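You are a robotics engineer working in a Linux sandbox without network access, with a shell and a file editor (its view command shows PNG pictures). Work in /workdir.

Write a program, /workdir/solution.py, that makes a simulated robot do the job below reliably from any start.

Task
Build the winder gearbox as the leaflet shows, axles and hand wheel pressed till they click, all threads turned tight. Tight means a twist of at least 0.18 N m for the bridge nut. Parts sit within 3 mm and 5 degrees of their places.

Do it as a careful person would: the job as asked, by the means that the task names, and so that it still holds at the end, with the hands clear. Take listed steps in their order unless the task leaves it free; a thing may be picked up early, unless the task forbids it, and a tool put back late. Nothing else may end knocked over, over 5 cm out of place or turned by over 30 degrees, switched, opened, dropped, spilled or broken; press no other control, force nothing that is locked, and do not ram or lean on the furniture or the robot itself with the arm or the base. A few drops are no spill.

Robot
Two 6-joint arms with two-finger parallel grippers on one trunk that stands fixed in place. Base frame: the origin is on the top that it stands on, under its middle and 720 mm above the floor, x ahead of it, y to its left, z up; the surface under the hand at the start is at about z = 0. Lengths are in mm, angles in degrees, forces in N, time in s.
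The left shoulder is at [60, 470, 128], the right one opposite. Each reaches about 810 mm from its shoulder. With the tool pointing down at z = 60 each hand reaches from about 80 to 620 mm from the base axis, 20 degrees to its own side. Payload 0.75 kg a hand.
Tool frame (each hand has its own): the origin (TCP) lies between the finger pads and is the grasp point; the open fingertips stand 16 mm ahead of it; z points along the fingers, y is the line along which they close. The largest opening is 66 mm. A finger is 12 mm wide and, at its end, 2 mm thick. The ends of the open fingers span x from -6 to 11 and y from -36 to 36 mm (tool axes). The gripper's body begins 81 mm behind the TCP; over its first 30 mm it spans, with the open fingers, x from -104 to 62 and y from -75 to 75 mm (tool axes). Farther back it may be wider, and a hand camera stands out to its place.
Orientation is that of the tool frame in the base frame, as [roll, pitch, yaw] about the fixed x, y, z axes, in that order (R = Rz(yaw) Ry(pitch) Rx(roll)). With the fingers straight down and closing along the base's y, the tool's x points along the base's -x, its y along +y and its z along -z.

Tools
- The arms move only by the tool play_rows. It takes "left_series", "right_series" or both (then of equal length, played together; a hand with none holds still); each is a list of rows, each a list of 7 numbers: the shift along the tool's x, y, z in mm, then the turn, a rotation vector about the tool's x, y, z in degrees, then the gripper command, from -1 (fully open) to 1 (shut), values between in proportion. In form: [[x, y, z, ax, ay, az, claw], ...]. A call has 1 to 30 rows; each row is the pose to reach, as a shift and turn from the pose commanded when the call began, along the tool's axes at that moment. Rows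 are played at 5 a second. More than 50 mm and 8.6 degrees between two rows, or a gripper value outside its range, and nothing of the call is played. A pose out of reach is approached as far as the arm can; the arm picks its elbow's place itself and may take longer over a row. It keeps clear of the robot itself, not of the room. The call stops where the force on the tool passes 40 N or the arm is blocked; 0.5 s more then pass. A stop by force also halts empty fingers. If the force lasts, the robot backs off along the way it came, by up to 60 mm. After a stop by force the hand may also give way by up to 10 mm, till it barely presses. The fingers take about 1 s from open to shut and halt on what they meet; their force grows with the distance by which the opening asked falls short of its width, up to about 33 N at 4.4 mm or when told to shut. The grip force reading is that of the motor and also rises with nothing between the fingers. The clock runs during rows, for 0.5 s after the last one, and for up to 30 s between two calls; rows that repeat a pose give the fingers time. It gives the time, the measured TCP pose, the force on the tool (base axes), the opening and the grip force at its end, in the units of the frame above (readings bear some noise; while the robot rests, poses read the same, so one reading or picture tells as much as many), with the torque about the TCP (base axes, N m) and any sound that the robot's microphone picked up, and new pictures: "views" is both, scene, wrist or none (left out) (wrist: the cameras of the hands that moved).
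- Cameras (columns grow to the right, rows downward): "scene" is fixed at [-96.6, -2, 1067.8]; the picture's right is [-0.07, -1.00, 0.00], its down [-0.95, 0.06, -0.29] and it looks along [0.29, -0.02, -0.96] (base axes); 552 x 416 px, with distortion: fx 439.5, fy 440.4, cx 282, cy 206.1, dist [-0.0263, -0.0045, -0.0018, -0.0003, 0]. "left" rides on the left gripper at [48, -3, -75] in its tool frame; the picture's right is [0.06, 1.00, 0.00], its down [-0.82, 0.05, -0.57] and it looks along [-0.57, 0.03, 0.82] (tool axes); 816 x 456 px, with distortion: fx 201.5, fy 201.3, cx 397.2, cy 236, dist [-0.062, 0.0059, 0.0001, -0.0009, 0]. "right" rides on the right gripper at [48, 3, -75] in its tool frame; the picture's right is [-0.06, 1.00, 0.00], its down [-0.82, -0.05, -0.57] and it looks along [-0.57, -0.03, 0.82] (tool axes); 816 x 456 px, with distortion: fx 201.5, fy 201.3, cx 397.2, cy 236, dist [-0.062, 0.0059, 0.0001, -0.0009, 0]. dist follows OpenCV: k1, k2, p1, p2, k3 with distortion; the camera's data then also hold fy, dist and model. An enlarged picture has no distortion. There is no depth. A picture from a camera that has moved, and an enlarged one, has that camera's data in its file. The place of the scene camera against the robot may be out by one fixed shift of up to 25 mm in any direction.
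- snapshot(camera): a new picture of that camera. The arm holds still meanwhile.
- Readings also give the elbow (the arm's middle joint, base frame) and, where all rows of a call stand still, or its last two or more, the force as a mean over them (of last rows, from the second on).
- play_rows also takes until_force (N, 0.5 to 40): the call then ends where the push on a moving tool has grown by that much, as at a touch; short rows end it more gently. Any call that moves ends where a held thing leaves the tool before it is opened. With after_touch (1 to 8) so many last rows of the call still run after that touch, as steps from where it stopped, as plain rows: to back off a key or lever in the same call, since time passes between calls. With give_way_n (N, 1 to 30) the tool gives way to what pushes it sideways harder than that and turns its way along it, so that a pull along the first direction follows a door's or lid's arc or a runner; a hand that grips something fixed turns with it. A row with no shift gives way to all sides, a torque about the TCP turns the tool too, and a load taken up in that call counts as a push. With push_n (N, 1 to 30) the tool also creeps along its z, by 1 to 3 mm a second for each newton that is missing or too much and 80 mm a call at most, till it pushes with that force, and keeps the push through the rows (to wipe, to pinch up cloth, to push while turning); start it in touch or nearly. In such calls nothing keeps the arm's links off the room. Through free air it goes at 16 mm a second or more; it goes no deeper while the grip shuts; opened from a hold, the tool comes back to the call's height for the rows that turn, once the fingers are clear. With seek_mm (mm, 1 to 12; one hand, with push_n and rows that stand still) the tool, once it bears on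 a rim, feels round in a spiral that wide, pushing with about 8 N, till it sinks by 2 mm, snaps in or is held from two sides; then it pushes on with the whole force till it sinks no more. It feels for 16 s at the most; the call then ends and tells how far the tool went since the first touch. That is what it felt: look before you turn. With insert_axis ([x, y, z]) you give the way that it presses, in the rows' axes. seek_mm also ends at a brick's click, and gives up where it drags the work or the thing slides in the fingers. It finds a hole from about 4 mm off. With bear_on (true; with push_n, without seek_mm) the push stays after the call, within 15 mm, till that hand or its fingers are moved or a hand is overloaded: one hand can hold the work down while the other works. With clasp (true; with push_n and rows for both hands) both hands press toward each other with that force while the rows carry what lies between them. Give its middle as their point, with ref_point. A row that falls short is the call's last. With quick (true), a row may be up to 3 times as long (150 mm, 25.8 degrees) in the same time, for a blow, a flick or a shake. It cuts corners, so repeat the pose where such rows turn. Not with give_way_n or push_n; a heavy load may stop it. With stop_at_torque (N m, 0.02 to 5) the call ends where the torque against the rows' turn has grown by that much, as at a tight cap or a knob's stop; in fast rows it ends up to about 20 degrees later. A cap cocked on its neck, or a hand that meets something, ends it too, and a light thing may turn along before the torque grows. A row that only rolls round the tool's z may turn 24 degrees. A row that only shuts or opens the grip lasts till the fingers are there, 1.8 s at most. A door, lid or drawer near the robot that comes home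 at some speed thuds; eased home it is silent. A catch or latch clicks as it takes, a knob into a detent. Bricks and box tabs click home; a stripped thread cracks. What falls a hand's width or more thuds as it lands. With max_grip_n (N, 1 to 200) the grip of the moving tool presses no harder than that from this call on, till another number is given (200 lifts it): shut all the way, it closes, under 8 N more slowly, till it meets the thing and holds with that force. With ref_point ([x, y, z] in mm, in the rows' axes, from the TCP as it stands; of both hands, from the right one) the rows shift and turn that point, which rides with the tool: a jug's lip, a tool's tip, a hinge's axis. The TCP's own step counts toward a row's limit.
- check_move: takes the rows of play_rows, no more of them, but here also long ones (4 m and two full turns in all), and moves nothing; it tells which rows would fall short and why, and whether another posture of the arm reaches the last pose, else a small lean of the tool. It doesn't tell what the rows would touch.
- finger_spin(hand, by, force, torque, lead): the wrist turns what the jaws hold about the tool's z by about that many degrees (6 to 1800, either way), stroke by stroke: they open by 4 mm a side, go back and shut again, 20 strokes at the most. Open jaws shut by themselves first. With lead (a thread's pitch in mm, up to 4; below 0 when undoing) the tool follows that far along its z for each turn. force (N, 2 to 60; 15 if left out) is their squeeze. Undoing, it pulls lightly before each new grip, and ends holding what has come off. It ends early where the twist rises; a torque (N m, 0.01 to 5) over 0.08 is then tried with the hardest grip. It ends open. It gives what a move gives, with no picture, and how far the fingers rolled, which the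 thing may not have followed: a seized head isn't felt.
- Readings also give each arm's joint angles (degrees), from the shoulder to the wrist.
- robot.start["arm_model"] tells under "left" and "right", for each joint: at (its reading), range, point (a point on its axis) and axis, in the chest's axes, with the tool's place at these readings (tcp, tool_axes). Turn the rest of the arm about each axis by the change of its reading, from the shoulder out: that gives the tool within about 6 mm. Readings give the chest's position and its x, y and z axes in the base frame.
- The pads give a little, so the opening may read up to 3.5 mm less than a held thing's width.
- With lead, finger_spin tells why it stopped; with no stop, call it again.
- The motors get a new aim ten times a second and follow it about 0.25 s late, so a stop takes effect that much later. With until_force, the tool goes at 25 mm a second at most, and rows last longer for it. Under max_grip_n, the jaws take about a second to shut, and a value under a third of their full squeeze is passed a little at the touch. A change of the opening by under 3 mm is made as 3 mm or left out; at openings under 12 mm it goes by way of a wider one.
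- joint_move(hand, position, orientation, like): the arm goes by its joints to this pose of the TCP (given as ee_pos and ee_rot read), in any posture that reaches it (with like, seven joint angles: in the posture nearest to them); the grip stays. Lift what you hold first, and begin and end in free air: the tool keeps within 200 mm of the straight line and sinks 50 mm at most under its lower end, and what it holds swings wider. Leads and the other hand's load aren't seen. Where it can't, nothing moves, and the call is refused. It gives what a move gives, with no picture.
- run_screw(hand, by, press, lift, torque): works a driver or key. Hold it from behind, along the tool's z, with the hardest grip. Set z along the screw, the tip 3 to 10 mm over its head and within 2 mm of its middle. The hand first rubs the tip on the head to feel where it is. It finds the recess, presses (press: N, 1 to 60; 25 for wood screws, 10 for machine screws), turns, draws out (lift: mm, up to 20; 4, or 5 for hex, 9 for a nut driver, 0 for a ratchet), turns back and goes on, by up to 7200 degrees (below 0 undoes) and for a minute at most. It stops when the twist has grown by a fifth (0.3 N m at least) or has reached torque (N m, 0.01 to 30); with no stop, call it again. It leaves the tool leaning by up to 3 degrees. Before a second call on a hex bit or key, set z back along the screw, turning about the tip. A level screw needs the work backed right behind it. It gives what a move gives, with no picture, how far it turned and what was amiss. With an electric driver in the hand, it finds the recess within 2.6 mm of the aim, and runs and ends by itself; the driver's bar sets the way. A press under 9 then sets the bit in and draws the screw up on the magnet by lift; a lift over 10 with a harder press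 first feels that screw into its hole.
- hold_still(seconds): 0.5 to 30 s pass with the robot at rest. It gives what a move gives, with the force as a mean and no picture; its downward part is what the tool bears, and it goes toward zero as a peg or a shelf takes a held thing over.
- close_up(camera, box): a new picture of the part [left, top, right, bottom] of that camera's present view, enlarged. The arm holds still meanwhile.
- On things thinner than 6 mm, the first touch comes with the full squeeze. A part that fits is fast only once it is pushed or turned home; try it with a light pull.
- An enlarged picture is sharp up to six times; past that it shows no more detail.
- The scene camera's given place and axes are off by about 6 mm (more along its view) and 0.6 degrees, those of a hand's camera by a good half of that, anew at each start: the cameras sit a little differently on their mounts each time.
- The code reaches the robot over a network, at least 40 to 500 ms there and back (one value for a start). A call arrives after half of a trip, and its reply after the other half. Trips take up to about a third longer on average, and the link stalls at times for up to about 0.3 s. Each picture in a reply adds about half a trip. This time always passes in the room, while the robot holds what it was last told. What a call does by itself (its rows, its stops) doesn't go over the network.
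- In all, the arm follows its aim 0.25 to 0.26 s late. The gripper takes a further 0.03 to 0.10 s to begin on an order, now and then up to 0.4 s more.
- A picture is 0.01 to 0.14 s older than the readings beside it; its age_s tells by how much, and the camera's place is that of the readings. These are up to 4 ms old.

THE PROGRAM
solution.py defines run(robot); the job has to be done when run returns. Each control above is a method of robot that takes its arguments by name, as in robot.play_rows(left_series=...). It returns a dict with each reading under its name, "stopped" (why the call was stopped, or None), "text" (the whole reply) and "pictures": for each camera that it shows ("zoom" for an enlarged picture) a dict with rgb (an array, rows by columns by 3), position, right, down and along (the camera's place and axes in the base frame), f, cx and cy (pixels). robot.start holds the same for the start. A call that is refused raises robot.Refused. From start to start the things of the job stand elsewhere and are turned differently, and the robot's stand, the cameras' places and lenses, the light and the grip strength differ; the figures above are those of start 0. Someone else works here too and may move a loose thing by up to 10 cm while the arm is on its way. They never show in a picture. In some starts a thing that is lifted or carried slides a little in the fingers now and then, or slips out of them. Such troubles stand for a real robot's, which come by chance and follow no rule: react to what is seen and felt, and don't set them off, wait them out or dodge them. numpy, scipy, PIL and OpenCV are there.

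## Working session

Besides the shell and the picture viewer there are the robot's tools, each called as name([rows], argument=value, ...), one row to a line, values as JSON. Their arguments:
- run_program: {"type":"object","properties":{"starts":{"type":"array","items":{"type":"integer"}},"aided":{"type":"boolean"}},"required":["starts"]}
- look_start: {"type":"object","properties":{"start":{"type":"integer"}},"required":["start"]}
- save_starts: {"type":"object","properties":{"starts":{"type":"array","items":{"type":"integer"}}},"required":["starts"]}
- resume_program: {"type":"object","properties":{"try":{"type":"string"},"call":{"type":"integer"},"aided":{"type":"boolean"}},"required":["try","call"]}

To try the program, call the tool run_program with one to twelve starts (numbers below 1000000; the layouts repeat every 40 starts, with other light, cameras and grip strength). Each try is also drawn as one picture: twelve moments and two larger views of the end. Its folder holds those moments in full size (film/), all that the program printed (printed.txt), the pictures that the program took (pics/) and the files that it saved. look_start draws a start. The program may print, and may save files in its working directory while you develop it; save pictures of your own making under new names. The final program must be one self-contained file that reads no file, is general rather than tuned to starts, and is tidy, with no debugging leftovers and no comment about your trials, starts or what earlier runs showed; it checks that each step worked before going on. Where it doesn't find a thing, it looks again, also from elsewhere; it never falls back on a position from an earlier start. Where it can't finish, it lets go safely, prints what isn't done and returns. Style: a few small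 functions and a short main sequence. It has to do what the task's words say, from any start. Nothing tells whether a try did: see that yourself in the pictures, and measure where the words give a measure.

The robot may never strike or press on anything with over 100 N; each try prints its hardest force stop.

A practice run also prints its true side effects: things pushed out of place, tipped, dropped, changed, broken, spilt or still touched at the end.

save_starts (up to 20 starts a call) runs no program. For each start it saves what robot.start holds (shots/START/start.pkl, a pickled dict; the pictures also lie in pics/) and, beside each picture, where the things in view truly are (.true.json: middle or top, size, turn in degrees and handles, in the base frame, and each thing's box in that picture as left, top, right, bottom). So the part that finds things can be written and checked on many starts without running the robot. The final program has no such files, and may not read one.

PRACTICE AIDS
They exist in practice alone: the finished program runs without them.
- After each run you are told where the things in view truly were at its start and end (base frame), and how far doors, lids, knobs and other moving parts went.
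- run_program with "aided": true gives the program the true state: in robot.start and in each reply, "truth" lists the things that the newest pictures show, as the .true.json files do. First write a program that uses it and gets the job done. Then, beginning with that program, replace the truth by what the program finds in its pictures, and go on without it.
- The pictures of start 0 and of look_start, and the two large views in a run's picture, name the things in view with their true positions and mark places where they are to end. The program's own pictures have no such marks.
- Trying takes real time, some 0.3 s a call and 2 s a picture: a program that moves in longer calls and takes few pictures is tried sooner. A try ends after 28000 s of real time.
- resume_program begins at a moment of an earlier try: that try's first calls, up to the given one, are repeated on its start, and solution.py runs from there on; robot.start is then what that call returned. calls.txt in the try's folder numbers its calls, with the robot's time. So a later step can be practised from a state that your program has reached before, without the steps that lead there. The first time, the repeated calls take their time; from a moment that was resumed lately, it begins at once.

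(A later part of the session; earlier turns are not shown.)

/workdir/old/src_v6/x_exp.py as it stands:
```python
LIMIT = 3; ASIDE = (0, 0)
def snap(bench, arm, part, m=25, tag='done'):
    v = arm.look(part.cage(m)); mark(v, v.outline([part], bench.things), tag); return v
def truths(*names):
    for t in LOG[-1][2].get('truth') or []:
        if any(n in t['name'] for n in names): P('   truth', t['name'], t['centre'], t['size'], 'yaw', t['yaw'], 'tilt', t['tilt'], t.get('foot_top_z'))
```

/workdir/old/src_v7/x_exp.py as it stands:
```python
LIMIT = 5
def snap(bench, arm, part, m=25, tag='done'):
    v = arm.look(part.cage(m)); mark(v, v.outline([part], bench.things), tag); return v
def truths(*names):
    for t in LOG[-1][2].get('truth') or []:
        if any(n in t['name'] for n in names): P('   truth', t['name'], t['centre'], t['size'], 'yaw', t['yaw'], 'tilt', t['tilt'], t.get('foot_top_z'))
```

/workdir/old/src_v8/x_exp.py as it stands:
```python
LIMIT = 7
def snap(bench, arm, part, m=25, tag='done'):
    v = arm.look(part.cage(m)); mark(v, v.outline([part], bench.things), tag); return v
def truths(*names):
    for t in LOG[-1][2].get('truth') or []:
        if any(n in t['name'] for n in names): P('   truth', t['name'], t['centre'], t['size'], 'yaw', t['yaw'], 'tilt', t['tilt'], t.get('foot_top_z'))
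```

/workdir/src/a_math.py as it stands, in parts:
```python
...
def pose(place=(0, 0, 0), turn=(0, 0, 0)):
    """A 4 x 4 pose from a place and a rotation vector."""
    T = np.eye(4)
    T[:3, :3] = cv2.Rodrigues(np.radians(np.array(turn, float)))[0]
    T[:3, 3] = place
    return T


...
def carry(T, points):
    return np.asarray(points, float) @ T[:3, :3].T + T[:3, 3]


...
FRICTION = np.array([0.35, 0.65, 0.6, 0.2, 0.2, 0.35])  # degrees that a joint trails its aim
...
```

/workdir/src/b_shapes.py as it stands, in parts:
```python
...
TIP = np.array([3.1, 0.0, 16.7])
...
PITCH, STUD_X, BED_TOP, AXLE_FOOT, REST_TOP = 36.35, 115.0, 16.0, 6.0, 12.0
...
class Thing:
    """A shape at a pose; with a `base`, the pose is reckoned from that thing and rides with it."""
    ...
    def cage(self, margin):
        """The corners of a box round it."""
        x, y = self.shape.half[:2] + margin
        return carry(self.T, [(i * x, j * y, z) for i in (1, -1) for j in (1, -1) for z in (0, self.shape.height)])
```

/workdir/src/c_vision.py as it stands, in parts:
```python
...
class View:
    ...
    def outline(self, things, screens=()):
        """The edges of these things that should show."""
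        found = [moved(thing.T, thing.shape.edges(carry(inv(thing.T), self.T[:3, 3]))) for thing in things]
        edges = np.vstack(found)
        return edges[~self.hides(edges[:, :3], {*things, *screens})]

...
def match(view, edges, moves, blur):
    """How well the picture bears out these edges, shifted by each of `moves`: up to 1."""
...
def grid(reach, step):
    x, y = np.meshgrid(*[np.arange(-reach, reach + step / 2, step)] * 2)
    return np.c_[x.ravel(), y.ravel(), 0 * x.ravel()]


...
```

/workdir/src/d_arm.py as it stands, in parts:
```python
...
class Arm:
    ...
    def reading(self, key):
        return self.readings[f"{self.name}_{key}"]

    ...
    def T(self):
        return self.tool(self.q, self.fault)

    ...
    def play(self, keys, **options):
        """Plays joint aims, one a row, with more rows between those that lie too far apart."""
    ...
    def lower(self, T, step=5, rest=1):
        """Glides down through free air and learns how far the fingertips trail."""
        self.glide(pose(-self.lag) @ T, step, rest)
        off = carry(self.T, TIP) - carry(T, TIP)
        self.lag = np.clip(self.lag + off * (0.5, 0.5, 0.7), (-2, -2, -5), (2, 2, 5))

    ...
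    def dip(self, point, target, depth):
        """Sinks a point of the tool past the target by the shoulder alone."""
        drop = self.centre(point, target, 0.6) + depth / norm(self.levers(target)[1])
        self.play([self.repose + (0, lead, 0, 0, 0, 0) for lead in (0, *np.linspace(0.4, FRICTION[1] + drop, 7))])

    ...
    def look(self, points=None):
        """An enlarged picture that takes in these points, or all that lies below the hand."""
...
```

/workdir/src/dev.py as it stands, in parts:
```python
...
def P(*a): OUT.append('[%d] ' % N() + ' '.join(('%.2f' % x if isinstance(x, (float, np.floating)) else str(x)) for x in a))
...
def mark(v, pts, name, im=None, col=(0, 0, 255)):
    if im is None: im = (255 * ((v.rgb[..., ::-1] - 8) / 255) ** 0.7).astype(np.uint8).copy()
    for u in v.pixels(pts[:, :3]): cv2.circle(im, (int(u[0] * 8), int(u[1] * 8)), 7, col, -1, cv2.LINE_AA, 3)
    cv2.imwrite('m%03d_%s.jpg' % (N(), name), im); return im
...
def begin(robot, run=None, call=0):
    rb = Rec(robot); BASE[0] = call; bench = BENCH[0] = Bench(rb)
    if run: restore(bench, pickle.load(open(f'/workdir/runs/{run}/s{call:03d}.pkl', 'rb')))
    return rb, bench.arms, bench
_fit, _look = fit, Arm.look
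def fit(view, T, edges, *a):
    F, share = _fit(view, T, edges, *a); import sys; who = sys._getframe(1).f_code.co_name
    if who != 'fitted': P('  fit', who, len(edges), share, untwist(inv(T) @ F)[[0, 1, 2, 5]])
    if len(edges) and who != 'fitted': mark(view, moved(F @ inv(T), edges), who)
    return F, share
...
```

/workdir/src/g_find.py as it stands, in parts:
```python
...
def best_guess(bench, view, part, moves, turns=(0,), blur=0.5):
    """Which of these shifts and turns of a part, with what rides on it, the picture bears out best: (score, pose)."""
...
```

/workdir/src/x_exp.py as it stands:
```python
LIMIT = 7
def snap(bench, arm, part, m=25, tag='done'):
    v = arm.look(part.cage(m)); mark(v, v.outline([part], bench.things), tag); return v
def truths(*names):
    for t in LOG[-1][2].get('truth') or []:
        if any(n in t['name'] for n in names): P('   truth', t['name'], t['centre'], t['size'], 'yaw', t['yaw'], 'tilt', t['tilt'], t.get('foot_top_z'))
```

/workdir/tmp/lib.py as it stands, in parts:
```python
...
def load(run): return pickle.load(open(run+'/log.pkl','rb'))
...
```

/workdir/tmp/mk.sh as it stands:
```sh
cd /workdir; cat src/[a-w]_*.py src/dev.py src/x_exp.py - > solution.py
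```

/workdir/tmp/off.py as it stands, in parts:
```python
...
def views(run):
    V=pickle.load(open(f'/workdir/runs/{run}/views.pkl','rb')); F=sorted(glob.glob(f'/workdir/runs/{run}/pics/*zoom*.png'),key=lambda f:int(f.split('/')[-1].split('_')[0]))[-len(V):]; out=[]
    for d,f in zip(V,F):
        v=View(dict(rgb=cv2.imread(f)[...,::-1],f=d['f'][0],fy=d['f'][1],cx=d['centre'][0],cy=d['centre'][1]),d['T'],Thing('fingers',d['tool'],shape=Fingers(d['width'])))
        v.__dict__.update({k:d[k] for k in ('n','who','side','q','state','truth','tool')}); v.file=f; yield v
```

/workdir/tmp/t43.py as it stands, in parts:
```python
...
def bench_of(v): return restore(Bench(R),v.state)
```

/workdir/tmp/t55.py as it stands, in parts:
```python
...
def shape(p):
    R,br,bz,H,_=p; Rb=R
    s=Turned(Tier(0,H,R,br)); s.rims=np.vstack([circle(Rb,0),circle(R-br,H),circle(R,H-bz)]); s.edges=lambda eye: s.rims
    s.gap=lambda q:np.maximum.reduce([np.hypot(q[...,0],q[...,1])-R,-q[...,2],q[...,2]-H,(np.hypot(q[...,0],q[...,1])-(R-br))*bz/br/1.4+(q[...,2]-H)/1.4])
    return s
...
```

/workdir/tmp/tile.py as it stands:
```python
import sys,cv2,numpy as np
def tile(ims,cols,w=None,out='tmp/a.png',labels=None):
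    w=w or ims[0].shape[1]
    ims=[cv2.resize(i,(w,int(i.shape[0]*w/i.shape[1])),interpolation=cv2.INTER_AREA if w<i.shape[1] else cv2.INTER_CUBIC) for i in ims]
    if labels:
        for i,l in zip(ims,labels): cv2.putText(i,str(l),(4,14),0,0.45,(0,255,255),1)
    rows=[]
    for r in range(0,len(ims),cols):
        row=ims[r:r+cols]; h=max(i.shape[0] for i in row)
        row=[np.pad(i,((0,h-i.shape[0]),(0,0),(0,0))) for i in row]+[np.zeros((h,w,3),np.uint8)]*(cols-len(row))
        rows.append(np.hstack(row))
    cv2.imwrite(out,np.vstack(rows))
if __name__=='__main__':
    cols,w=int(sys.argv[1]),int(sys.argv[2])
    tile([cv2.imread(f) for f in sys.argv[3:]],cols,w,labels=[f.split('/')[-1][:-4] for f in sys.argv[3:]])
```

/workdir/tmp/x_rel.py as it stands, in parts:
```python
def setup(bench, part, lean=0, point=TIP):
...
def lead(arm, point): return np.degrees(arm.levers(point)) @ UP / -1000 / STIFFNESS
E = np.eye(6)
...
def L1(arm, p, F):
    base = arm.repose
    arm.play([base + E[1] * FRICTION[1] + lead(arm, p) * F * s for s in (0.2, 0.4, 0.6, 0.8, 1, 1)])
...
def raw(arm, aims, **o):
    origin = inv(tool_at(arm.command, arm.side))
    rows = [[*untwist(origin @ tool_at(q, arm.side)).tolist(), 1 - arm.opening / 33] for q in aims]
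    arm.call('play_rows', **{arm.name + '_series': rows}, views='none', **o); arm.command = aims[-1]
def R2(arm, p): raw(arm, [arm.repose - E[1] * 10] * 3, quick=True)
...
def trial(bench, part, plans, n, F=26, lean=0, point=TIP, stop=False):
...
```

```bash
cd /workdir; grep -E "RES|TALLY|Trace|Error" runs/057_start11/out.txt | cut -c1-200
```

```text
[233] RES L1R0 pops 0 1 off [ 1.83 -0.18 -0.02] F [1.5, -4.7, 25.5] [0.01, 0.15, 0.06] dq [-0.01  0.43  0.13  0.11 -0.26] [ 0.06 -0.85  0.04  0.11  0.3 ]
[253] RES L1R1 pops 0 0 off [ 0.31 -0.1   0.09] F [-1.2, 1.3, 24.4] [-0.16, 0.0, 0.09] dq [ 0.01  0.16  0.04 -0.    0.  ] [ 0.02 -1.43  0.18  0.11  0.15]
[266] RES L1R2 pops 0 0 off [ 0.28 -0.11  0.06] F [2.3, -4.8, 29.6] [0.07, 0.17, 0.1] dq [ 0.    0.23  0.1   0.11 -0.13] [ 0.05 -9.8  -0.    0.06  0.7 ]
[278] RES L1R3 pops 0 0 off [ 1.54 -0.73  0.01] F [0.0, -1.2, 27.8] [0.06, 0.02, 0.04] dq [-0.    0.15  0.12  0.11 -0.17] [ 0.02 -1.06  0.04 -0.1  -0.19]
[297] RES L0R0 pops 0 0 off [ 0.67 -0.75  0.02] F [-2.2, 3.1, 30.4] [-0.22, 0.11, -0.01] dq [0.04 0.39 0.07 0.1  0.04] [-0.04 -0.86  0.1   0.    0.06]
[307] RES L0R2 pops 0 0 off [ 1.01 -0.33  0.21] F [-1.8, 2.0, 27.9] [-0.12, 0.02, 0.08] dq [-0.03  0.32  0.08  0.1   0.1 ] [ 0.1  -9.24 -0.84  0.12  0.88]
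[313] RES L1R0 pops 0 1 off [ 1.17  0.1  -0.06] F [3.1, -4.7, 27.9] [0.08, 0.15, 0.03] dq [ 0.01  0.31  0.09  0.11 -0.1 ] [-0.   -0.85  0.07  0.1   0.17]
[345] RES L1R1 pops 0 1 off [ 0.82 -0.13 -0.11] F [0.4, -0.4, 26.9] [0.0, 0.08, 0.12] dq [ 0.05  0.3  -0.03  0.   -0.06] [ 0.09 -1.42 -0.01 -0.    0.22]
[369] RES L1R2 pops 0 0 off [-0.02  0.62 -0.02] F [2.2, -4.3, 27.2] [0.05, 0.14, 0.08] dq [-0.05  0.27 -0.1   0.1   0.13] [  0.15 -10.39   1.3   -0.06  -0.11]
[376] RES L1R3 pops 0 0 off [ 0.57  1.   -0.13] F [2.3, -1.8, 26.7] [-0.01, 0.16, 0.02] dq [-0.03  0.32  0.06  0.1  -0.08] [ 0.05 -1.02  0.16  0.01 -0.14]
[387] RES L0R0 pops 0 1 off [0.69 0.54 0.01] F [-1.1, 3.1, 27.3] [0.08, 0.03, 0.08] dq [ 0.05  0.28 -0.06  0.11  0.08] [-0.01 -0.8   0.06 -0.    0.14]
[414] RES L0R2 pops 0 0 off [1.2  0.26 0.09] F [-0.6, 0.3, 32.8] [-0.25, 0.11, 0.14] dq [ 0.05  0.44 -0.19  0.1   0.15] [ 0.07 -9.68  0.05  0.    0.52]
[421] RES L1R0 pops 0 0 off [ 1.08 -0.43 -0.06] F [-1.5, 1.0, 25.6] [-0.01, 0.14, 0.07] dq [0.   0.44 0.03 0.11 0.14] [ 0.05 -0.96  0.21  0.   -0.06]
[425] RES L1R1 pops 0 0 off [-0.19  0.47 -0.15] F [2.6, -6.1, 26.6] [0.05, 0.13, 0.07] dq [-0.    0.33 -0.04  0.1   0.11] [ 0.04 -1.77  0.49  0.1  -0.02]
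[437] RES L1R2 pops 0 0 off [ 0.78  0.4  -0.08] F [-2.5, 4.0, 22.9] [-0.19, -0.07, 0.09] dq [ 0.01  0.35 -0.1   0.1   0.04] [  0.08 -10.1   -0.24  -0.06   1.34]
[449] RES L1R3 pops 0 1 off [-0.07  1.02  0.07] F [-1.7, 3.5, 24.9] [-0.12, -0.03, 0.08] dq [-0.04  0.18 -0.01  0.1   0.13] [ 0.06 -0.91  0.1  -0.1   0.01]
[485] RES L0R0 pops 0 0 off [0.44 0.03 0.11] F [-0.8, 1.6, 30.6] [-0.22, 0.12, 0.03] dq [-0.    0.41 -0.13  0.1   0.23] [ 0.03 -1.07  0.19  0.01 -0.12]
[501] RES L0R2 pops 0 0 off [-0.1   0.62 -0.17] F [-1.6, 5.4, 32.0] [-0.27, 0.12, 0.01] dq [ 0.03  0.48 -0.23 -0.    0.25] [ 0.12 -9.99  0.26 -0.12  0.52]
[507] RES L1R0 pops 0 1 off [ 0.29  1.16 -0.08] F [-1.6, 3.6, 24.3] [-0.12, -0.05, 0.09] dq [ 0.04  0.21  0.09  0.01 -0.  ] [ 0.   -1.06  0.24  0.1   0.03]
[537] RES L1R1 pops 0 0 off [ 1.48  0.02 -0.2 ] F [0.3, 0.0, 27.8] [-0.14, -0.06, 0.04] dq [-0.07  0.16 -0.01  0.2  -0.04] [ 0.03 -1.24  0.02  0.22  0.02]
[543] RES L1R2 pops 0 0 off [-0.96  1.1  -0.13] F [0.7, -0.9, 26.3] [-0.23, -0.08, 0.08] dq [ 0.02  0.13  0.03  0.   -0.06] [ -0.1  -10.46   1.84   0.07  -0.37]
[550] RES L1R3 pops 0 1 off [ 0.94 -0.87 -0.2 ] F [2.4, -5.8, 29.4] [0.09, 0.2, 0.1] dq [ 0.06  0.32 -0.04 -0.    0.12] [-0.06 -0.88  0.27  0.11  0.02]
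[593] RES L0R0 pops 0 0 off [ 0.61  0.81 -0.12] F [0.1, 0.8, 32.2] [-0.02, 0.11, 0.1] dq [-0.03  0.49 -0.16  0.2  -0.02] [ 0.05 -1.06  0.11  0.12  0.14]
[606] RES L0R2 pops 0 0 off [ 0.7  -0.43  0.  ] F [-1.7, 3.5, 31.7] [-0.27, 0.07, 0.04] dq [-0.03  0.27 -0.26  0.09  0.1 ] [  0.09 -10.41   0.98   0.06   0.22]
[614] RES L1R0 pops 0 0 off [ 1.3  -0.3  -0.06] F [2.4, -4.8, 26.4] [0.05, 0.21, 0.12] dq [-0.    0.29  0.01  0.1   0.1 ] [ 0.01 -0.82  0.08  0.1   0.44]
[625] RES L1R1 pops 0 1 off [ 1.11  0.02 -0.37] F [-0.1, -0.4, 25.7] [-0.11, -0.02, 0.04] dq [-0.    0.34  0.04  0.11 -0.08] [ 0.04 -1.1  -0.03  0.21  0.14]
[646] RES L1R2 pops 0 0 off [ 0.75 -0.47 -0.01] F [-2.3, 3.1, 26.9] [0.06, 0.05, 0.04] dq [ 0.02  0.26 -0.05  0.   -0.01] [ 0.44 -8.64 -0.63 -0.07  0.24]
[653] RES L1R3 pops 0 1 off [ 0.18  0.26 -0.07] F [-3.6, 6.3, 24.5] [-0.16, -0.08, 0.13] dq [-0.01  0.19 -0.07  0.01 -0.02] [ 0.04 -0.98 -0.04  0.11 -0.18]
[685] RES L0R0 pops 0 1 off [ 1.85 -0.71 -0.17] F [1.4, -2.7, 32.6] [0.13, 0.14, 0.1] dq [ 0.03  0.5  -0.32  0.1   0.22] [ 0.03 -0.97  0.1  -0.    0.27]
[712] RES L0R2 pops 0 0 off [ 1.1  -0.13 -0.16] F [2.1, -3.0, 34.8] [-0.07, 0.24, 0.06] dq [-0.01  0.4  -0.1   0.11 -0.2 ] [ -0.57 -10.12   0.3    0.08   0.84]
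[721] RES L1R0 pops 0 0 off [0.03 1.07 0.04] F [0.4, -0.5, 26.8] [-0.18, -0.02, 0.07] dq [-0.03  0.1  -0.01  0.1   0.01] [ 0.04 -0.99  0.25  0.1   0.34]
[726] RES L1R1 pops 0 1 off [ 0.84 -0.45  0.01] F [1.4, -2.2, 28.3] [0.02, 0.14, 0.02] dq [-0.02  0.5   0.01  0.1   0.09] [ 0.08 -1.76  0.67 -0.2  -0.31]
[759] RES L1R2 pops 0 0 off [0.43 0.77 0.07] F [-1.4, 2.3, 24.6] [-0.09, 0.0, 0.06] dq [-0.01  0.12  0.16  0.11 -0.18] [  0.05 -10.12   1.45   0.1   -0.53]
[764] RES L1R3 pops 0 0 off [-0.26  0.32 -0.17] F [0.9, -1.2, 26.6] [-0.02, 0.02, 0.01] dq [-0.05  0.26 -0.05  0.1  -0.1 ] [ 0.02 -0.84  0.05 -0.09 -0.01]
[775] RES L0R0 pops 0 1 off [ 0.14 -0.38 -0.07] F [0.4, 0.4, 31.5] [-0.06, -0.02, 0.11] dq [-0.07  0.63 -0.28 -0.02  0.26] [ 0.07 -1.24  0.35  0.12 -0.01]
[806] RES L0R2 pops 0 0 off [1.22 0.81 0.03] F [0.5, 0.3, 30.7] [-0.17, 0.22, -0.01] dq [ 0.02  0.35  0.14  0.11 -0.09] [ 0.27 -9.22 -0.27 -0.06  0.37]
[817] RES L1R0 pops 0 1 off [ 0.28  0.59 -0.12] F [0.2, 0.7, 22.8] [-0.26, -0.11, 0.05] dq [-0.01  0.32  0.16  0.11 -0.18] [ 0.05 -0.97  0.27  0.11  0.09]
[842] RES L1R1 pops 0 1 off [0.14 0.83 0.1 ] F [-2.2, 3.7, 23.9] [-0.25, -0.11, 0.09] dq [0.01 0.31 0.01 0.   0.08] [ 0.03 -1.64 -0.02 -0.    0.06]
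[865] RES L1R2 pops 0 0 off [0.   0.24 0.01] F [-3.3, 5.4, 27.2] [-0.1, 0.01, 0.03] dq [-0.   -0.04  0.01  0.   -0.08] [ 0.08 -8.65  0.09  0.05 -0.33]
[873] RES L1R3 pops 0 1 off [-0.08 -0.05  0.17] F [0.2, 0.6, 29.0] [-0.25, 0.09, 0.03] dq [-0.03  0.11 -0.06  0.1  -0.04] [ 0.02 -0.75  0.16  0.12 -0.11]
[902] RES L0R0 pops 0 1 off [ 0.89  0.77 -0.18] F [2.3, -5.0, 34.5] [0.08, 0.16, 0.07] dq [ 0.    0.44 -0.06  0.21  0.02] [ 0.02 -0.85  0.26  0.11 -0.01]
[935] RES L0R2 pops 0 0 off [ 0.75  0.49 -0.01] F [-1.6, 3.4, 27.8] [-0.1, 0.02, 0.08] dq [-0.01  0.34  0.04  0.1   0.13] [ 0.12 -8.49 -1.15 -0.07  0.53]
[940] RES L1R0 pops 0 1 off [0.68 0.69 0.13] F [-1.8, 3.0, 25.6] [-0.18, -0.06, 0.1] dq [-0.09  0.16 -0.04  0.1  -0.01] [ 0.06 -1.11  0.25 -0.    0.06]
[965] RES L1R1 pops 0 0 off [ 0.08  0.51 -0.19] F [1.3, -2.6, 26.5] [0.02, 0.19, 0.04] dq [-0.01  0.33  0.03  0.1   0.04] [ 0.   -1.42  0.03  0.   -0.2 ]
[970] RES L1R2 pops 0 0 off [ 0.52  0.72 -0.26] F [-2.4, 5.8, 24.6] [-0.17, -0.04, 0.02] dq [-0.02  0.32 -0.22  0.1   0.21] [ 0.11 -8.74 -1.08  0.    0.81]
[976] RES L1R3 pops 0 1 off [ 0.9   0.31 -0.26] F [-1.6, 2.3, 26.2] [-0.2, 0.07, -0.01] dq [-0.05  0.2  -0.13  0.1   0.03] [ 0.02 -1.06  0.01  0.12 -0.15]
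[1015] RES L0R0 pops 0 0 off [ 0.94 -1.9  -0.04] F [0.0, -1.0, 32.8] [-0.02, 0.29, 0.07] dq [ 0.04  0.47 -0.21  0.    0.14] [ 0.   -0.77 -0.02  0.1   0.39]
[1029] RES L0R2 pops 0 0 off [ 1.2  -1.18 -0.01] F [1.0, -0.4, 31.7] [-0.14, 0.2, 0.07] dq [ 0.03  0.39 -0.16  0.   -0.03] [-0.01 -9.91  0.09  0.07  0.62]
[1036] RES L1R0 pops 0 1 off [ 0.7   0.76 -0.07] F [-0.9, 2.8, 22.9] [-0.34, 0.07, -0.06] dq [-0.05  0.25 -0.02  0.21  0.07] [ 0.   -0.72 -0.14  0.1   0.36]
[1064] RES L1R1 pops 0 0 off [ 0.77 -0.96  0.  ] F [1.7, -4.2, 28.2] [0.1, 0.13, 0.08] dq [ 0.01  0.25  0.06  0.11 -0.11] [-0.   -1.17  0.11 -0.1  -0.14]
[1068] RES L1R2 pops 0 0 off [ 1.18 -0.49 -0.15] F [0.3, 0.8, 23.3] [0.0, 0.08, 0.08] dq [ 0.    0.47 -0.03  0.1  -0.04] [-0.14 -8.95 -0.63  0.24  0.49]
[1076] RES L1R3 pops 0 0 off [-0.07  0.46  0.02] F [-2.2, 3.2, 24.5] [-0.19, -0.06, 0.08] dq [-0.07  0.37 -0.08  0.1   0.01] [ 0.04 -0.86  0.05  0.   -0.1 ]
[1087] RES L0R0 pops 0 1 off [ 0.9   0.11 -0.06] F [3.1, -4.7, 33.9] [-0.03, 0.3, -0.01] dq [ 0.03  0.26  0.1   0.1  -0.16] [-0.02 -1.06  0.23  0.11  0.03]
[1116] RES L0R2 pops 0 0 off [ 1.07 -1.2  -0.14] F [-2.9, 5.3, 29.8] [-0.21, 0.15, 0.04] dq [-0.04  0.55 -0.19  0.1   0.24] [ 0.15 -9.22 -0.19 -0.02  0.1 ]
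[1123] RES L1R0 pops 0 1 off [ 0.49 -0.08  0.  ] F [-0.2, -0.7, 24.8] [-0.23, -0.05, 0.1] dq [-0.02  0.18  0.14  0.1  -0.02] [ 0.02 -0.99  0.02  0.21  0.06]
[1142] RES L1R1 pops 0 0 off [ 1.11 -0.71 -0.3 ] F [2.4, -6.4, 26.6] [0.04, 0.1, 0.08] dq [-0.02  0.36  0.18  0.11 -0.24] [-0.   -1.89  0.52  0.1   0.17]
[1149] RES L1R2 pops 0 0 off [ 0.62  0.64 -0.18] F [0.8, -2.5, 26.8] [-0.15, -0.04, 0.04] dq [ 0.01  0.23  0.03  0.11 -0.16] [ 0.04 -9.45 -0.32 -0.02  0.77]
[1154] RES L1R3 pops 0 0 off [ 0.1   0.25 -0.14] F [0.5, 0.2, 26.2] [-0.03, 0.23, 0.1] dq [ 0.02  0.31 -0.03  0.    0.02] [-0.01 -0.61 -0.05  0.11 -0.14]
[1166] RES L0R0 pops 0 1 off [-0.04  0.19 -0.16] F [-1.3, 3.6, 28.7] [-0.27, 0.09, 0.0] dq [-0.    0.46 -0.06 -0.    0.09] [ 0.03 -0.84  0.04  0.1   0.3 ]
[1195] RES L0R2 pops 0 0 off [ 1.6  -1.52 -0.31] F [0.2, 2.0, 30.7] [-0.07, -0.01, 0.06] dq [ 0.04  0.46 -0.16  0.    0.  ] [ 0.07 -9.64  0.06 -0.01  0.38]
[1195] TALLY {'L1R0': [10, 0, 7], 'L1R1': [10, 0, 4], 'L1R2': [10, 0, 0], 'L1R3': [10, 0, 5], 'L0R0': [10, 0, 6], 'L0R2': [10, 0, 0]}
```

```bash
cd /workdir && (cat tmp/x_rel.py; cat <<'EOF'
def LP(arm, p, F):
    base = arm.repose
    raw(arm, [base + E[1] * FRICTION[1] + lead(arm, p) * F * s for s in (0.5, 1, 1, 1)] + [base - E[1] * 10] * 3, quick=True)
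def RP(arm, p): pass
@guarded
def run(robot):
    rb, arms, bench = begin(robot, '056_start11', 781)
    part = next(t for t in bench.things if t.name == 'hand wheel')
    trial(bench, part, [(LP, RP)], 12, F=30, lean=3, point=TIP + (4, 0, 0), stop=True)
    if not arms[0].pops > bench_pops(): trial(bench, part, [(L1, R2)], 12, F=30, lean=3, point=TIP + (4, 0, 0), stop=True)
def bench_pops(): return pickle.load(open('/workdir/runs/056_start11/s781.pkl', 'rb'))['arms'][0]['pops']
EOF
) | sh tmp/mk.sh; grep -c . runs/056_start11/calls.txt
```

```text
796
```

resume_program(try="056_start11", call=781)

```text
start 11: the program ran to its end; ended at 1916 s after 12 calls; force stops 0; side effects: none; picture: runs/058_start11/film.png
truly, at the start (base frame, mm): gearbox bed middle [259.0, 16.0, 39.0], turned -95.0 degrees; short spacer middle [131.0, 115.0, 4.0], turned 46.0 degrees; medium spacer middle [124.0, 254.0, 9.0], turned -97.0 degrees; long spacer middle [166.0, 318.0, 13.0], turned -7.0 degrees; input gear middle [272.0, -182.0, 34.0], turned 105.0 degrees; double gear middle [193.0, -171.0, 9.0], turned -115.0 degrees; double gear middle [292.0, -497.0, 9.0], turned 39.0 degrees; double gear middle [98.0, -216.0, 9.0], turned -129.0 degrees; output gear middle [368.0, -351.0, 10.0], turned -104.0 degrees; pillar middle [224.0, 257.0, 24.0], turned -29.0 degrees; pillar middle [176.0, 257.0, 24.0], turned 68.0 degrees; gearbox bridge middle [355.0, -43.0, 15.0], turned -97.0 degrees; gear axle middle [348.0, 328.0, 38.0], turned -71.0 degrees; gear axle middle [360.0, 292.0, 38.0], turned -71.0 degrees; gear axle middle [373.0, 256.0, 38.0], turned -71.0 degrees; gear axle middle [385.0, 220.0, 38.0], turned -71.0 degrees
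truly, at the end (base frame, mm): gearbox bed middle [259.0, 14.0, 39.0], turned -95.0 degrees; input gear middle [265.0, 87.0, 50.0], turned 117.0 degrees; double gear middle [262.0, 51.0, 25.0], turned -95.0 degrees; double gear middle [256.0, -22.0, 42.0], turned 101.0 degrees; double gear middle [259.0, 14.0, 33.0], turned -126.0 degrees; output gear middle [253.0, -58.0, 53.0], turned -132.0 degrees; pillar middle [249.0, -100.0, 40.0], turned -44.0 degrees; pillar middle [269.0, 128.0, 40.0], turned 61.0 degrees; gearbox bridge middle [259.0, 15.0, 67.0], turned -95.0 degrees; gear axle middle [262.0, 50.0, 38.0], turned 18.0 degrees; bridge nut middle [249.0, -100.0, 77.0], turned -28.0 degrees; bridge nut middle [269.0, 129.0, 77.0], turned -171.0 degrees; hand wheel middle [265.0, 87.0, 83.0], turned -133.0 degrees; bridge rest middle [355.0, -43.0, 6.0], turned -97.0 degrees; axle holder middle [376.0, 254.0, 12.0], turned -72.0 degrees; leaflet middle [539.0, 75.0, 133.0], turned -90.0 degrees
```

```bash
cd /workdir; grep -E "RES|TALLY|Trace|Error|heard|STOP|REFUSED" runs/058_start11/out.txt | cut -c1-200
```

```text
[793] heard: snap, pop
[793] RES LPRP pops 1 0 off [-4.85  1.8  76.82] F [2.1, -2.1, -3.6] [-0.02, 0.06, -0.1] dq [ -0.37 -10.3    1.14   0.11  -0.22] [0. 0. 0. 0. 0.]
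[793] TALLY {'LPRP': [1, 1, 0]}
```

```bash
cd /workdir && cat >> tmp/x_rel.py <<'EOF'
def LP(arm, p, F):
    base = arm.repose
    raw(arm, [base + E[1] * FRICTION[1] + lead(arm, p) * F * s for s in (0.5, 1, 1, 1)] + [base - E[1] * 10] * 3, quick=True)
def RP(arm, p): pass
EOF
(cat tmp/x_rel.py; cat <<'EOF'
@guarded
def run(robot):
    rb, arms, bench = begin(robot, '056_start11', 781)
    part = next(t for t in bench.things if t.name == 'hand wheel')
    trial(bench, part, [(L1, R2)], 10, F=27, lean=3, point=TIP + (4, 0, 0), stop=True)
    P('again'); trial(bench, part, [(L1, R2)], 1, F=27, lean=3, point=TIP + (4, 0, 0), stop=True)
EOF
) | sh tmp/mk.sh
```

```text
(no output)
```

resume_program(try="056_start11", call=781)

```text
start 11: the program ran to its end; ended at 1931 s after 20 calls; force stops 0; side effects: none; picture: runs/059_start11/film.png
truly, at the start (base frame, mm): gearbox bed middle [259.0, 16.0, 39.0], turned -95.0 degrees; short spacer middle [131.0, 115.0, 4.0], turned 46.0 degrees; medium spacer middle [124.0, 254.0, 9.0], turned -97.0 degrees; long spacer middle [166.0, 318.0, 13.0], turned -7.0 degrees; input gear middle [272.0, -182.0, 34.0], turned 105.0 degrees; double gear middle [193.0, -171.0, 9.0], turned -115.0 degrees; double gear middle [292.0, -497.0, 9.0], turned 39.0 degrees; double gear middle [98.0, -216.0, 9.0], turned -129.0 degrees; output gear middle [368.0, -351.0, 10.0], turned -104.0 degrees; pillar middle [224.0, 257.0, 24.0], turned -29.0 degrees; pillar middle [176.0, 257.0, 24.0], turned 68.0 degrees; gearbox bridge middle [355.0, -43.0, 15.0], turned -97.0 degrees; gear axle middle [348.0, 328.0, 38.0], turned -71.0 degrees; gear axle middle [360.0, 292.0, 38.0], turned -71.0 degrees; gear axle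 middle [373.0, 256.0, 38.0], turned -71.0 degrees; gear axle middle [385.0, 220.0, 38.0], turned -71.0 degrees
truly, at the end (base frame, mm): gearbox bed middle [259.0, 14.0, 39.0], turned -95.0 degrees; input gear middle [265.0, 87.0, 50.0], turned 116.0 degrees; double gear middle [262.0, 51.0, 25.0], turned -95.0 degrees; double gear middle [256.0, -22.0, 42.0], turned 101.0 degrees; double gear middle [259.0, 14.0, 33.0], turned -126.0 degrees; output gear middle [253.0, -58.0, 53.0], turned -132.0 degrees; pillar middle [249.0, -100.0, 40.0], turned -44.0 degrees; gearbox bridge middle [259.0, 15.0, 67.0], turned -95.0 degrees; gear axle middle [259.0, 14.0, 38.0], turned 26.0 degrees; gear axle middle [262.0, 50.0, 38.0], turned 18.0 degrees; bridge nut middle [249.0, -100.0, 77.0], turned -28.0 degrees; bridge nut middle [269.0, 129.0, 77.0], turned -171.0 degrees; hand wheel middle [265.0, 87.0, 83.0], turned -134.0 degrees; bridge rest middle [355.0, -43.0, 6.0], turned -97.0 degrees; axle holder middle [376.0, 254.0, 12.0], turned -72.0 degrees; leaflet middle [539.0, 75.0, 133.0], turned -90.0 degrees
```

```bash
cd /workdir; grep -E "RES|TALLY|Trace|Error|heard|STOP|REFUSED|again" runs/059_start11/out.txt | cut -c1-200
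```

```text
[788] heard: snap, pop
[789] RES L1R2 pops 1 0 off [ 0.3   1.23 -0.19] F [2.9, -2.8, 26.1] [0.0, 0.25, -0.03] dq [-0.01  0.28  0.1   0.1   0.02] [-0.09 -9.52 -0.37 -0.04  0.6 ]
[789] TALLY {'L1R2': [1, 1, 0]}
[789] again
[801] RES L1R2 pops 0 0 off [-0.58  0.15 -0.2 ] F [-1.5, 2.1, 24.5] [-0.09, -0.02, -0.02] dq [-0.05  0.33  0.15  0.1   0.02] [-0.68 -8.66 -1.02  0.26  0.61]
[801] TALLY {'L1R2': [1, 0, 0]}
```

```bash
cd /workdir && cat >> tmp/x_rel.py <<'EOF'
def gauge_wheel(bench, arm, part):
    bridge = next(t for t in bench.things if t.name == 'bridge')
    view = arm.look(part.cage(22))
    B = bridge.T
    B = pose(best_guess(bench, view, bridge, grid(4, 0.5))[1][:3, 3] - B[:3, 3]) @ B
    group = [Thing(t.name, B @ inv(bridge.T) @ t.T) for t in (bridge,)]
    W = Thing(part.name, B @ inv(bridge.T) @ part.T)
    B2, s1 = _fit(view, B, view.outline(group, [W] + [t for t in bench.things if t.name == 'nut']), np.array([2, 2, 0.01, 0.01, 0.01, 0.5]), (1.5, 1, 0.6, 0.4))
    W2, s2 = _fit(view, W.T, view.outline([W]), np.array([2, 2, 0.01, 0.01, 0.01, 0.01]), (2, 1.5, 1, 0.6, 0.4))
    mark(view, np.vstack([view.outline([Thing('bridge', B2)], [W]), view.outline([Thing(part.name, W2)])]), 'g')
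    return carry(inv(B2), W2[:3, 3])[:2] - (-2 * PITCH, 0), carry(inv(B2), carry(arm.T, TIP + (4, 0, 0)))[:2] - (-2 * PITCH, 0), round(s1, 2), round(s2, 2)
EOF
(cat tmp/x_rel.py; cat <<'EOF'
@guarded
def run(robot):
    rb, arms, bench = begin(robot, '059_start11', 801)
    part = next(t for t in bench.things if t.name == 'hand wheel'); point = TIP + (4, 0, 0)
    arm, top, hand = setup(bench, part, 3, point)
    for e in ((0, 0), (4, 0), (-4, 0), (0, 4), (0, -4), (8, 0), (-8, 0), (0, 8), (0, -8), (0, 0)):
        d = bench.bed.T[:3, :3] @ np.r_[e, 0]
        arm.lower(pose(d) @ hand(15)); arm.lower(pose(d) @ hand(5), rest=2)
        arm.dip(point, top(1.5) + d, 0)
        P('RES', e, 0, *gauge_wheel(bench, arm, part))
        base = arm.repose
        for F in (5, 15, 25):
            arm.play([base + E[1] * FRICTION[1] + lead(arm, top() + d) * F] * 3)
            P('RES', e, F, *gauge_wheel(bench, arm, part), arm.reading('ft_force'), arm.reading('moment'))
        R2(arm, None)
EOF
) | sh tmp/mk.sh
```

```text
(no output)
```

resume_program(try="059_start11", call=801)

```text
start 11: the program ran to its end; ended at 2178 s after 155 calls; force stops 0; side effects: none; picture: runs/060_start11/film.png
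truly, at the start (base frame, mm): gearbox bed middle [259.0, 16.0, 39.0], turned -95.0 degrees; short spacer middle [131.0, 115.0, 4.0], turned 46.0 degrees; medium spacer middle [124.0, 254.0, 9.0], turned -97.0 degrees; long spacer middle [166.0, 318.0, 13.0], turned -7.0 degrees; input gear middle [272.0, -182.0, 34.0], turned 105.0 degrees; double gear middle [193.0, -171.0, 9.0], turned -115.0 degrees; double gear middle [292.0, -497.0, 9.0], turned 39.0 degrees; double gear middle [98.0, -216.0, 9.0], turned -129.0 degrees; output gear middle [368.0, -351.0, 10.0], turned -104.0 degrees; pillar middle [224.0, 257.0, 24.0], turned -29.0 degrees; pillar middle [176.0, 257.0, 24.0], turned 68.0 degrees; gearbox bridge middle [355.0, -43.0, 15.0], turned -97.0 degrees; gear axle middle [348.0, 328.0, 38.0], turned -71.0 degrees; gear axle middle [360.0, 292.0, 38.0], turned -71.0 degrees; gear axle middle [373.0, 256.0, 38.0], turned -71.0 degrees; gear axle middle [385.0, 220.0, 38.0], turned -71.0 degrees
truly, at the end (base frame, mm): gearbox bed middle [259.0, 14.0, 39.0], turned -95.0 degrees; input gear middle [266.0, 87.0, 50.0], turned 118.0 degrees; double gear middle [262.0, 50.0, 25.0], turned -95.0 degrees; double gear middle [256.0, -22.0, 42.0], turned 101.0 degrees; double gear middle [259.0, 14.0, 33.0], turned -126.0 degrees; output gear middle [253.0, -58.0, 53.0], turned -132.0 degrees; pillar middle [249.0, -100.0, 40.0], turned -44.0 degrees; gearbox bridge middle [259.0, 15.0, 67.0], turned -95.0 degrees; gear axle middle [259.0, 14.0, 38.0], turned 26.0 degrees; gear axle middle [262.0, 50.0, 38.0], turned 18.0 degrees; bridge nut middle [249.0, -100.0, 77.0], turned -28.0 degrees; bridge nut middle [269.0, 129.0, 77.0], turned -171.0 degrees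; hand wheel middle [266.0, 87.0, 83.0], turned -131.0 degrees; bridge rest middle [355.0, -43.0, 6.0], turned -97.0 degrees; axle holder middle [376.0, 254.0, 12.0], turned -72.0 degrees; leaflet middle [539.0, 75.0, 133.0], turned -90.0 degrees
```

```bash
cd /workdir; grep -E "RES|TALLY|Trace|Error|heard|STOP|REFUSED|again" runs/060_start11/out.txt | cut -c1-200
```

```text
[813] RES (0, 0) 0 [ 0.47 -0.45] [ 0.32 -0.22] 0.91 0.87
[815] RES (0, 0) 5 [-0.36 -0.93] [ 0.73 -0.51] 0.85 0.25 [0.9, 0.0, 4.5] [-0.06, -0.03, -0.02]
[817] RES (0, 0) 15 [ 0.49 -0.49] [ 0.4  -0.44] 0.88 0.87 [0.5, -1.1, 14.5] [0.06, 0.15, 0.01]
[819] RES (0, 0) 25 [-0.74 -1.  ] [ 0.31 -0.59] 0.90 0.26 [-2.3, 4.0, 24.2] [0.06, 0.05, 0.07]
[825] RES (4, 0) 0 [-1.06 -1.04] [5.92 0.13] 0.70 0.34
[827] RES (4, 0) 5 [-0.82 -0.87] [ 4.55 -0.03] 0.81 0.28 [-2.1, 3.7, 3.1] [-0.03, -0.08, -0.07]
[829] RES (4, 0) 15 [-1.37 -0.15] [4.98 0.15] 0.79 0.20 [2.2, -5.0, 16.6] [0.05, 0.18, -0.02]
[831] RES (4, 0) 25 [-1.29 -0.58] [ 5.07 -0.37] 0.71 0.23 [3.1, -8.0, 27.6] [0.09, 0.09, 0.01]
[843] RES (-4, 0) 0 [-1.25 -0.92] [-1.81  0.7 ] 0.77 0.29
[845] RES (-4, 0) 5 [-1.83 -0.72] [-2.46  1.2 ] 0.88 0.33 [-0.1, -2.1, 7.0] [0.05, 0.13, 0.04]
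[847] RES (-4, 0) 15 [ 0.13 -0.53] [-1.46  1.11] 0.74 0.22 [2.8, -5.9, 16.1] [0.05, 0.15, 0.06]
[849] RES (-4, 0) 25 [-0.44 -1.15] [-1.04  0.73] 0.67 0.33 [3.4, -4.7, 26.4] [0.04, 0.2, 0.01]
[857] RES (0, 4) 0 [ 1.27 -0.38] [1.93 3.56] 0.66 0.91
[859] RES (0, 4) 5 [ 1.17 -0.07] [1.23 3.82] 0.67 0.89 [-1.4, 3.1, 3.2] [-0.11, 0.06, -0.08]
[861] RES (0, 4) 15 [ 0.06 -0.56] [1.43 3.57] 0.65 0.27 [-3.1, 6.1, 14.3] [-0.13, 0.0, 0.0]
[863] RES (0, 4) 25 [ 0.69 -0.28] [0.76 3.61] 0.65 0.92 [0.7, -1.3, 25.5] [-0.07, 0.06, -0.02]
[869] RES (0, -4) 0 [-1.38 -0.18] [ 1.64 -4.2 ] 0.72 0.23
[871] RES (0, -4) 5 [-1.69 -0.63] [ 1.16 -4.09] 0.69 0.28 [1.8, -1.3, 7.1] [0.06, 0.13, 0.0]
[873] RES (0, -4) 15 [-1.64 -0.17] [ 0.83 -4.08] 0.91 0.24 [-1.4, 2.6, 14.1] [-0.1, -0.06, -0.03]
[875] RES (0, -4) 25 [-1.5  -0.79] [ 1.34 -4.41] 0.72 0.26 [0.1, -0.6, 29.0] [-0.03, 0.01, 0.01]
[887] RES (8, 0) 0 [ 0.65 -0.13] [ 8.14 -0.38] 0.79 0.89
[889] RES (8, 0) 5 [ 0.69 -0.14] [ 7.97 -0.24] 0.80 0.89 [1.0, -1.2, 4.0] [0.05, 0.13, -0.03]
[891] RES (8, 0) 15 [ 0.33 -0.14] [ 7.43 -0.4 ] 0.87 0.87 [3.1, -3.9, 15.5] [0.04, 0.15, -0.06]
[893] RES (8, 0) 25 [ 0.68 -0.42] [ 7.76 -0.7 ] 0.80 0.89 [-1.1, 2.3, 21.9] [-0.02, 0.03, -0.01]
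[904] RES (-8, 0) 0 [ 0.44 -0.14] [-7.37 -0.64] 0.84 0.86
[906] RES (-8, 0) 5 [ 0.12 -0.32] [-7.71 -0.62] 0.89 0.86 [-1.5, 3.6, 4.9] [-0.04, 0.0, 0.03]
[908] RES (-8, 0) 15 [ 0.05 -0.29] [-7.8  -0.61] 0.89 0.85 [-2.3, 5.6, 15.2] [-0.08, 0.04, 0.0]
[910] RES (-8, 0) 25 [ 0.32 -0.4 ] [-7.54 -0.72] 0.89 0.85 [-1.1, 3.6, 27.2] [0.05, 0.2, -0.01]
[916] RES (0, 8) 0 [ 0.75 -0.05] [-0.59  7.47] 0.65 0.92
[918] RES (0, 8) 5 [ 0.59 -0.03] [-0.79  7.64] 0.63 0.92 [-4.6, 7.7, 4.6] [-0.11, -0.03, 0.03]
[920] RES (0, 8) 15 [0.48 0.13] [-0.94  7.79] 0.64 0.90 [-2.1, 4.4, 13.7] [-0.11, -0.05, 0.1]
[922] RES (0, 8) 25 [0.62 0.35] [-0.79  8.04] 0.65 0.92 [-2.6, 4.2, 24.5] [-0.08, 0.06, 0.08]
[930] RES (0, -8) 0 [-0.5  -0.18] [ 0.13 -8.08] 0.95 0.86
[932] RES (0, -8) 5 [-1.45 -0.49] [ 1.41 -7.68] 0.90 0.26 [-0.2, 0.4, 7.3] [0.09, 0.15, -0.05]
[934] RES (0, -8) 15 [-2.54 -0.28] [-2.1  -7.96] 0.85 0.83 [1.4, -1.3, 16.4] [0.12, 0.15, -0.01]
[936] RES (0, -8) 25 [-0.33 -0.52] [ 0.11 -8.23] 0.92 0.84 [0.2, -2.2, 24.8] [0.09, 0.09, 0.03]
[949] RES (0, 0) 0 [-1.29 -0.78] [0.71 0.4 ] 0.82 0.35
[951] RES (0, 0) 5 [-1.24 -0.66] [0.22 0.38] 0.84 0.37 [-2.9, 5.4, 5.1] [-0.1, 0.08, -0.04]
[953] RES (0, 0) 15 [-1.24 -0.79] [0.16 0.15] 0.80 0.36 [-1.5, 3.1, 14.8] [-0.12, 0.04, 0.03]
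[955] RES (0, 0) 25 [-1.56 -1.07] [-0.15 -0.16] 0.75 0.33 [-1.1, 3.7, 27.6] [-0.08, 0.11, -0.01]
```

```bash
cd /workdir && cat tmp/t43.py; ls runs/060_start11/*.jpg | head -8; python3 tmp/tile.py 2 700 runs/060_start11/m813_g.jpg runs/060_start11/m819_g.jpg runs/060_start11/m916_g.jpg runs/060_start11/m922_g.jpg
```

```text
exec(open('/workdir/tmp/off.py').read())
_views=views
for f in ('d_arm','e_cal','f_plan','g_find','h_job'): exec(open(f'/workdir/src/{f}.py').read())
exec(open('/workdir/src/dev.py').read().split('_fit, _look')[0])
views=_views
class R: start={}
def bench_of(v): return restore(Bench(R),v.state)
runs/060_start11/m804_see_bed.jpg
runs/060_start11/m813_g.jpg
runs/060_start11/m815_g.jpg
runs/060_start11/m817_g.jpg
runs/060_start11/m819_g.jpg
runs/060_start11/m825_g.jpg
runs/060_start11/m827_g.jpg
runs/060_start11/m829_g.jpg
```

View /workdir/tmp/a.png

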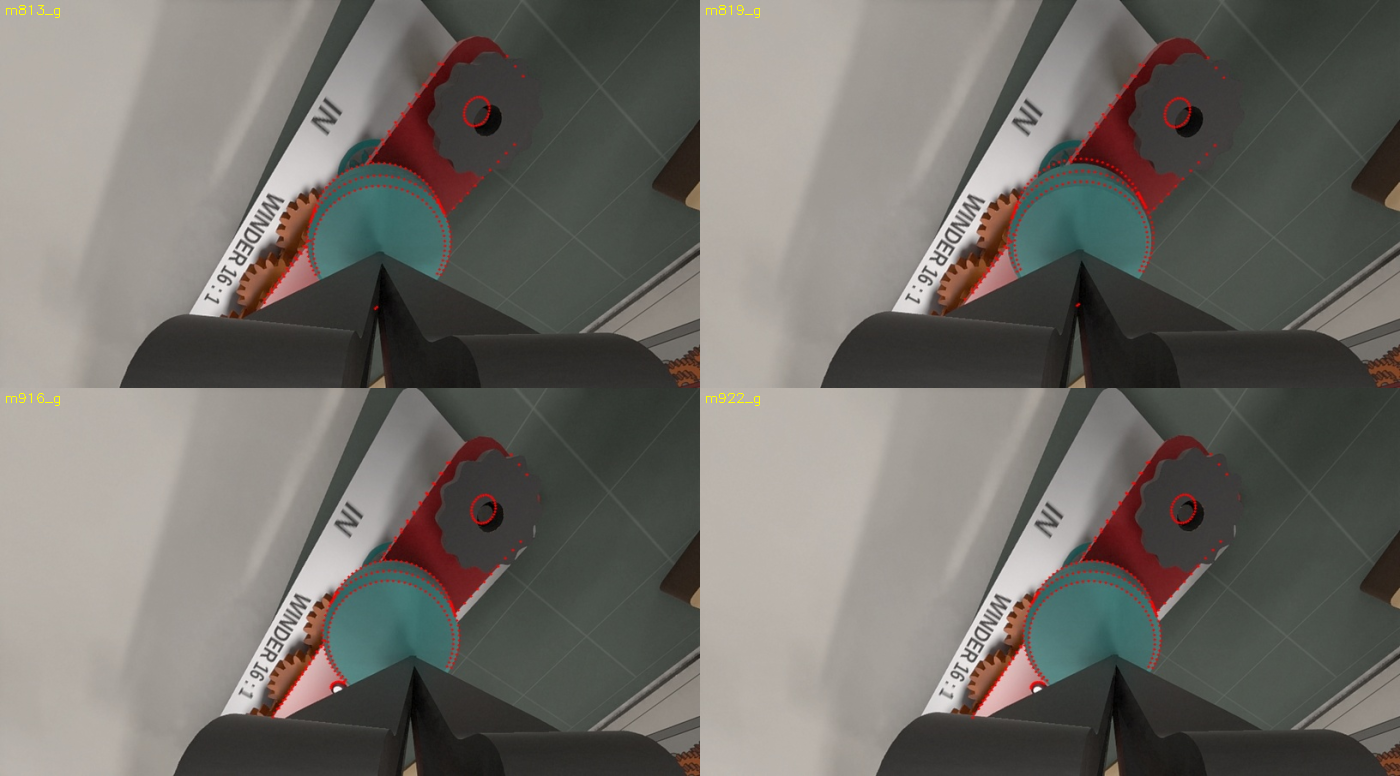

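```bash
cd /workdir && cat tmp/off.py | head -30; cat > tmp/u1.py <<'EOF'
exec(open('/workdir/tmp/t43.py').read())
V=[v for v in views('060_start11') if v.who=='gauge_wheel']
def find(v,th,reach=3):
    moves=grid(reach,0.25); e=v.outline([th]); T=pose(moves[match(v,e,moves,0.3).argmax()])@th.T
    return T
for k in range(0,len(V),4):
    v=V[k]; b=bench_of(v); wheel=next(t for t in b.things if t.name=='hand wheel'); nut=next(t for t in b.things if t.name=='nut' and t.at[0,3]<0)
    W=find(v,wheel); nT=best_guess(b,v,nut,grid(3,0.4),nut.shape.turns)[1]
    ew=v.outline([Thing('hand wheel',W)]); en=v.outline([Thing('nut',nT)])
    out=[]
    for u in V[k:k+4]:
        u.T=v.T
        a,s1=fit(u,W,ew,np.array([9,9,.01,.01,.01,.01]),(0.8,0.6,0.4,0.4)); c,s2=fit(u,nT,en,np.array([9,9,.01,.01,.01,.01]),(1,0.6,0.4,0.4))
        R=b.bed.T[:3,:3]
        out.append('%s (nut %s) %.1f %.1f'%(((a-W-(c-nT))[:3,3]@R)[:2],((c-nT)[:3,3]@R)[:2],s1,s2))
    print(v.n,((W-nT)[:3,3]@R)[:2]-(42.3,0),' | '.join(out[1:]))
EOF
python3 tmp/u1.py
```

```text
import sys,pickle,glob,time
for f in ('a_math','b_shapes','c_vision'): exec(open(f'/workdir/src/{f}.py').read())
sys.path.insert(0,'/workdir/tmp'); from tile import tile
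np.set_printoptions(suppress=True, linewidth=200, precision=2)
def ee(r,n): return pose(r[n+'_ee_pos'],Rotation.from_euler('xyz',r[n+'_ee_rot'],degrees=True).as_rotvec(degrees=True))
def setfault(v,fault):
    v.tool=tool_at(v.q+fault[:6],v.side); v.T=v.tool@twist(fault[6:])@MOUNT[v.side]; v.fingers=Thing('fingers',v.tool,shape=Fingers(v.width))
def zooms(run,faults=None):
    L=pickle.load(open(f'/workdir/runs/{run}/log.pkl','rb')); out=[]
    for i,(n,k,r) in enumerate(L):
        if n=='close_up' and k['camera']!='scene':
            nm=k['camera']; side=1 if nm=='left' else -1
            v=View(r['pictures']['zoom'],None,None); v.side=side; v.i=i; v.q=joints_for(ee(last,nm),side); v.width=last[nm+'_gripper_width']; v.truth=r.get('truth')
            setfault(v,faults[side] if faults else np.zeros(12)); out.append(v)
        elif 'left_ee_pos' in r: last=r
    return out
def draw(v,pts,col=(0,0,255),im=None,gamma=.7):
    if im is None: im=(255*((v.rgb[...,::-1]-8)/255)**gamma).astype(np.uint8).copy()
    for u in v.pixels(pts[:,:3]): cv2.circle(im,(int(u[0]*8),int(u[1]*8)),7,col,-1,cv2.LINE_AA,3)
    return im
TRUTH=pickle.load(open('/workdir/tmp/allt.pkl','rb'))
def views(run):
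    V=pickle.load(open(f'/workdir/runs/{run}/views.pkl','rb')); F=sorted(glob.glob(f'/workdir/runs/{run}/pics/*zoom*.png'),key=lambda f:int(f.split('/')[-1].split('_')[0]))[-len(V):]; out=[]
    for d,f in zip(V,F):
        v=View(dict(rgb=cv2.imread(f)[...,::-1],f=d['f'][0],fy=d['f'][1],cx=d['centre'][0],cy=d['centre'][1]),d['T'],Thing('fingers',d['tool'],shape=Fingers(d['width'])))
        v.__dict__.update({k:d[k] for k in ('n','who','side','q','state','truth','tool')}); v.file=f; yield v
813 [-0.28  0.83] [ 0.19 -0.22] (nut [0.   0.44]) 0.7 0.2 | [ 0.29 -0.44] (nut [-0.11  0.68]) 0.7 0.3 | [0.43 0.22] (nut [-0.22  0.  ]) 0.7 0.2Traceback (most recent call last):
  File "/workdir/tmp/u1.py", line 7, in <module>
    v=V[k]; b=bench_of(v); wheel=next(t for t in b.things if t.name=='hand wheel'); nut=next(t for t in b.things if t.name=='nut' and t.at[0,3]<0)
              ~~~~~~~~^^^
  File "<string>", line 7, in bench_of
  File "<string>", line 18, in __init__
AttributeError: 'numpy.ndarray' object has no attribute 'start'. Did you mean: 'sort'?
```

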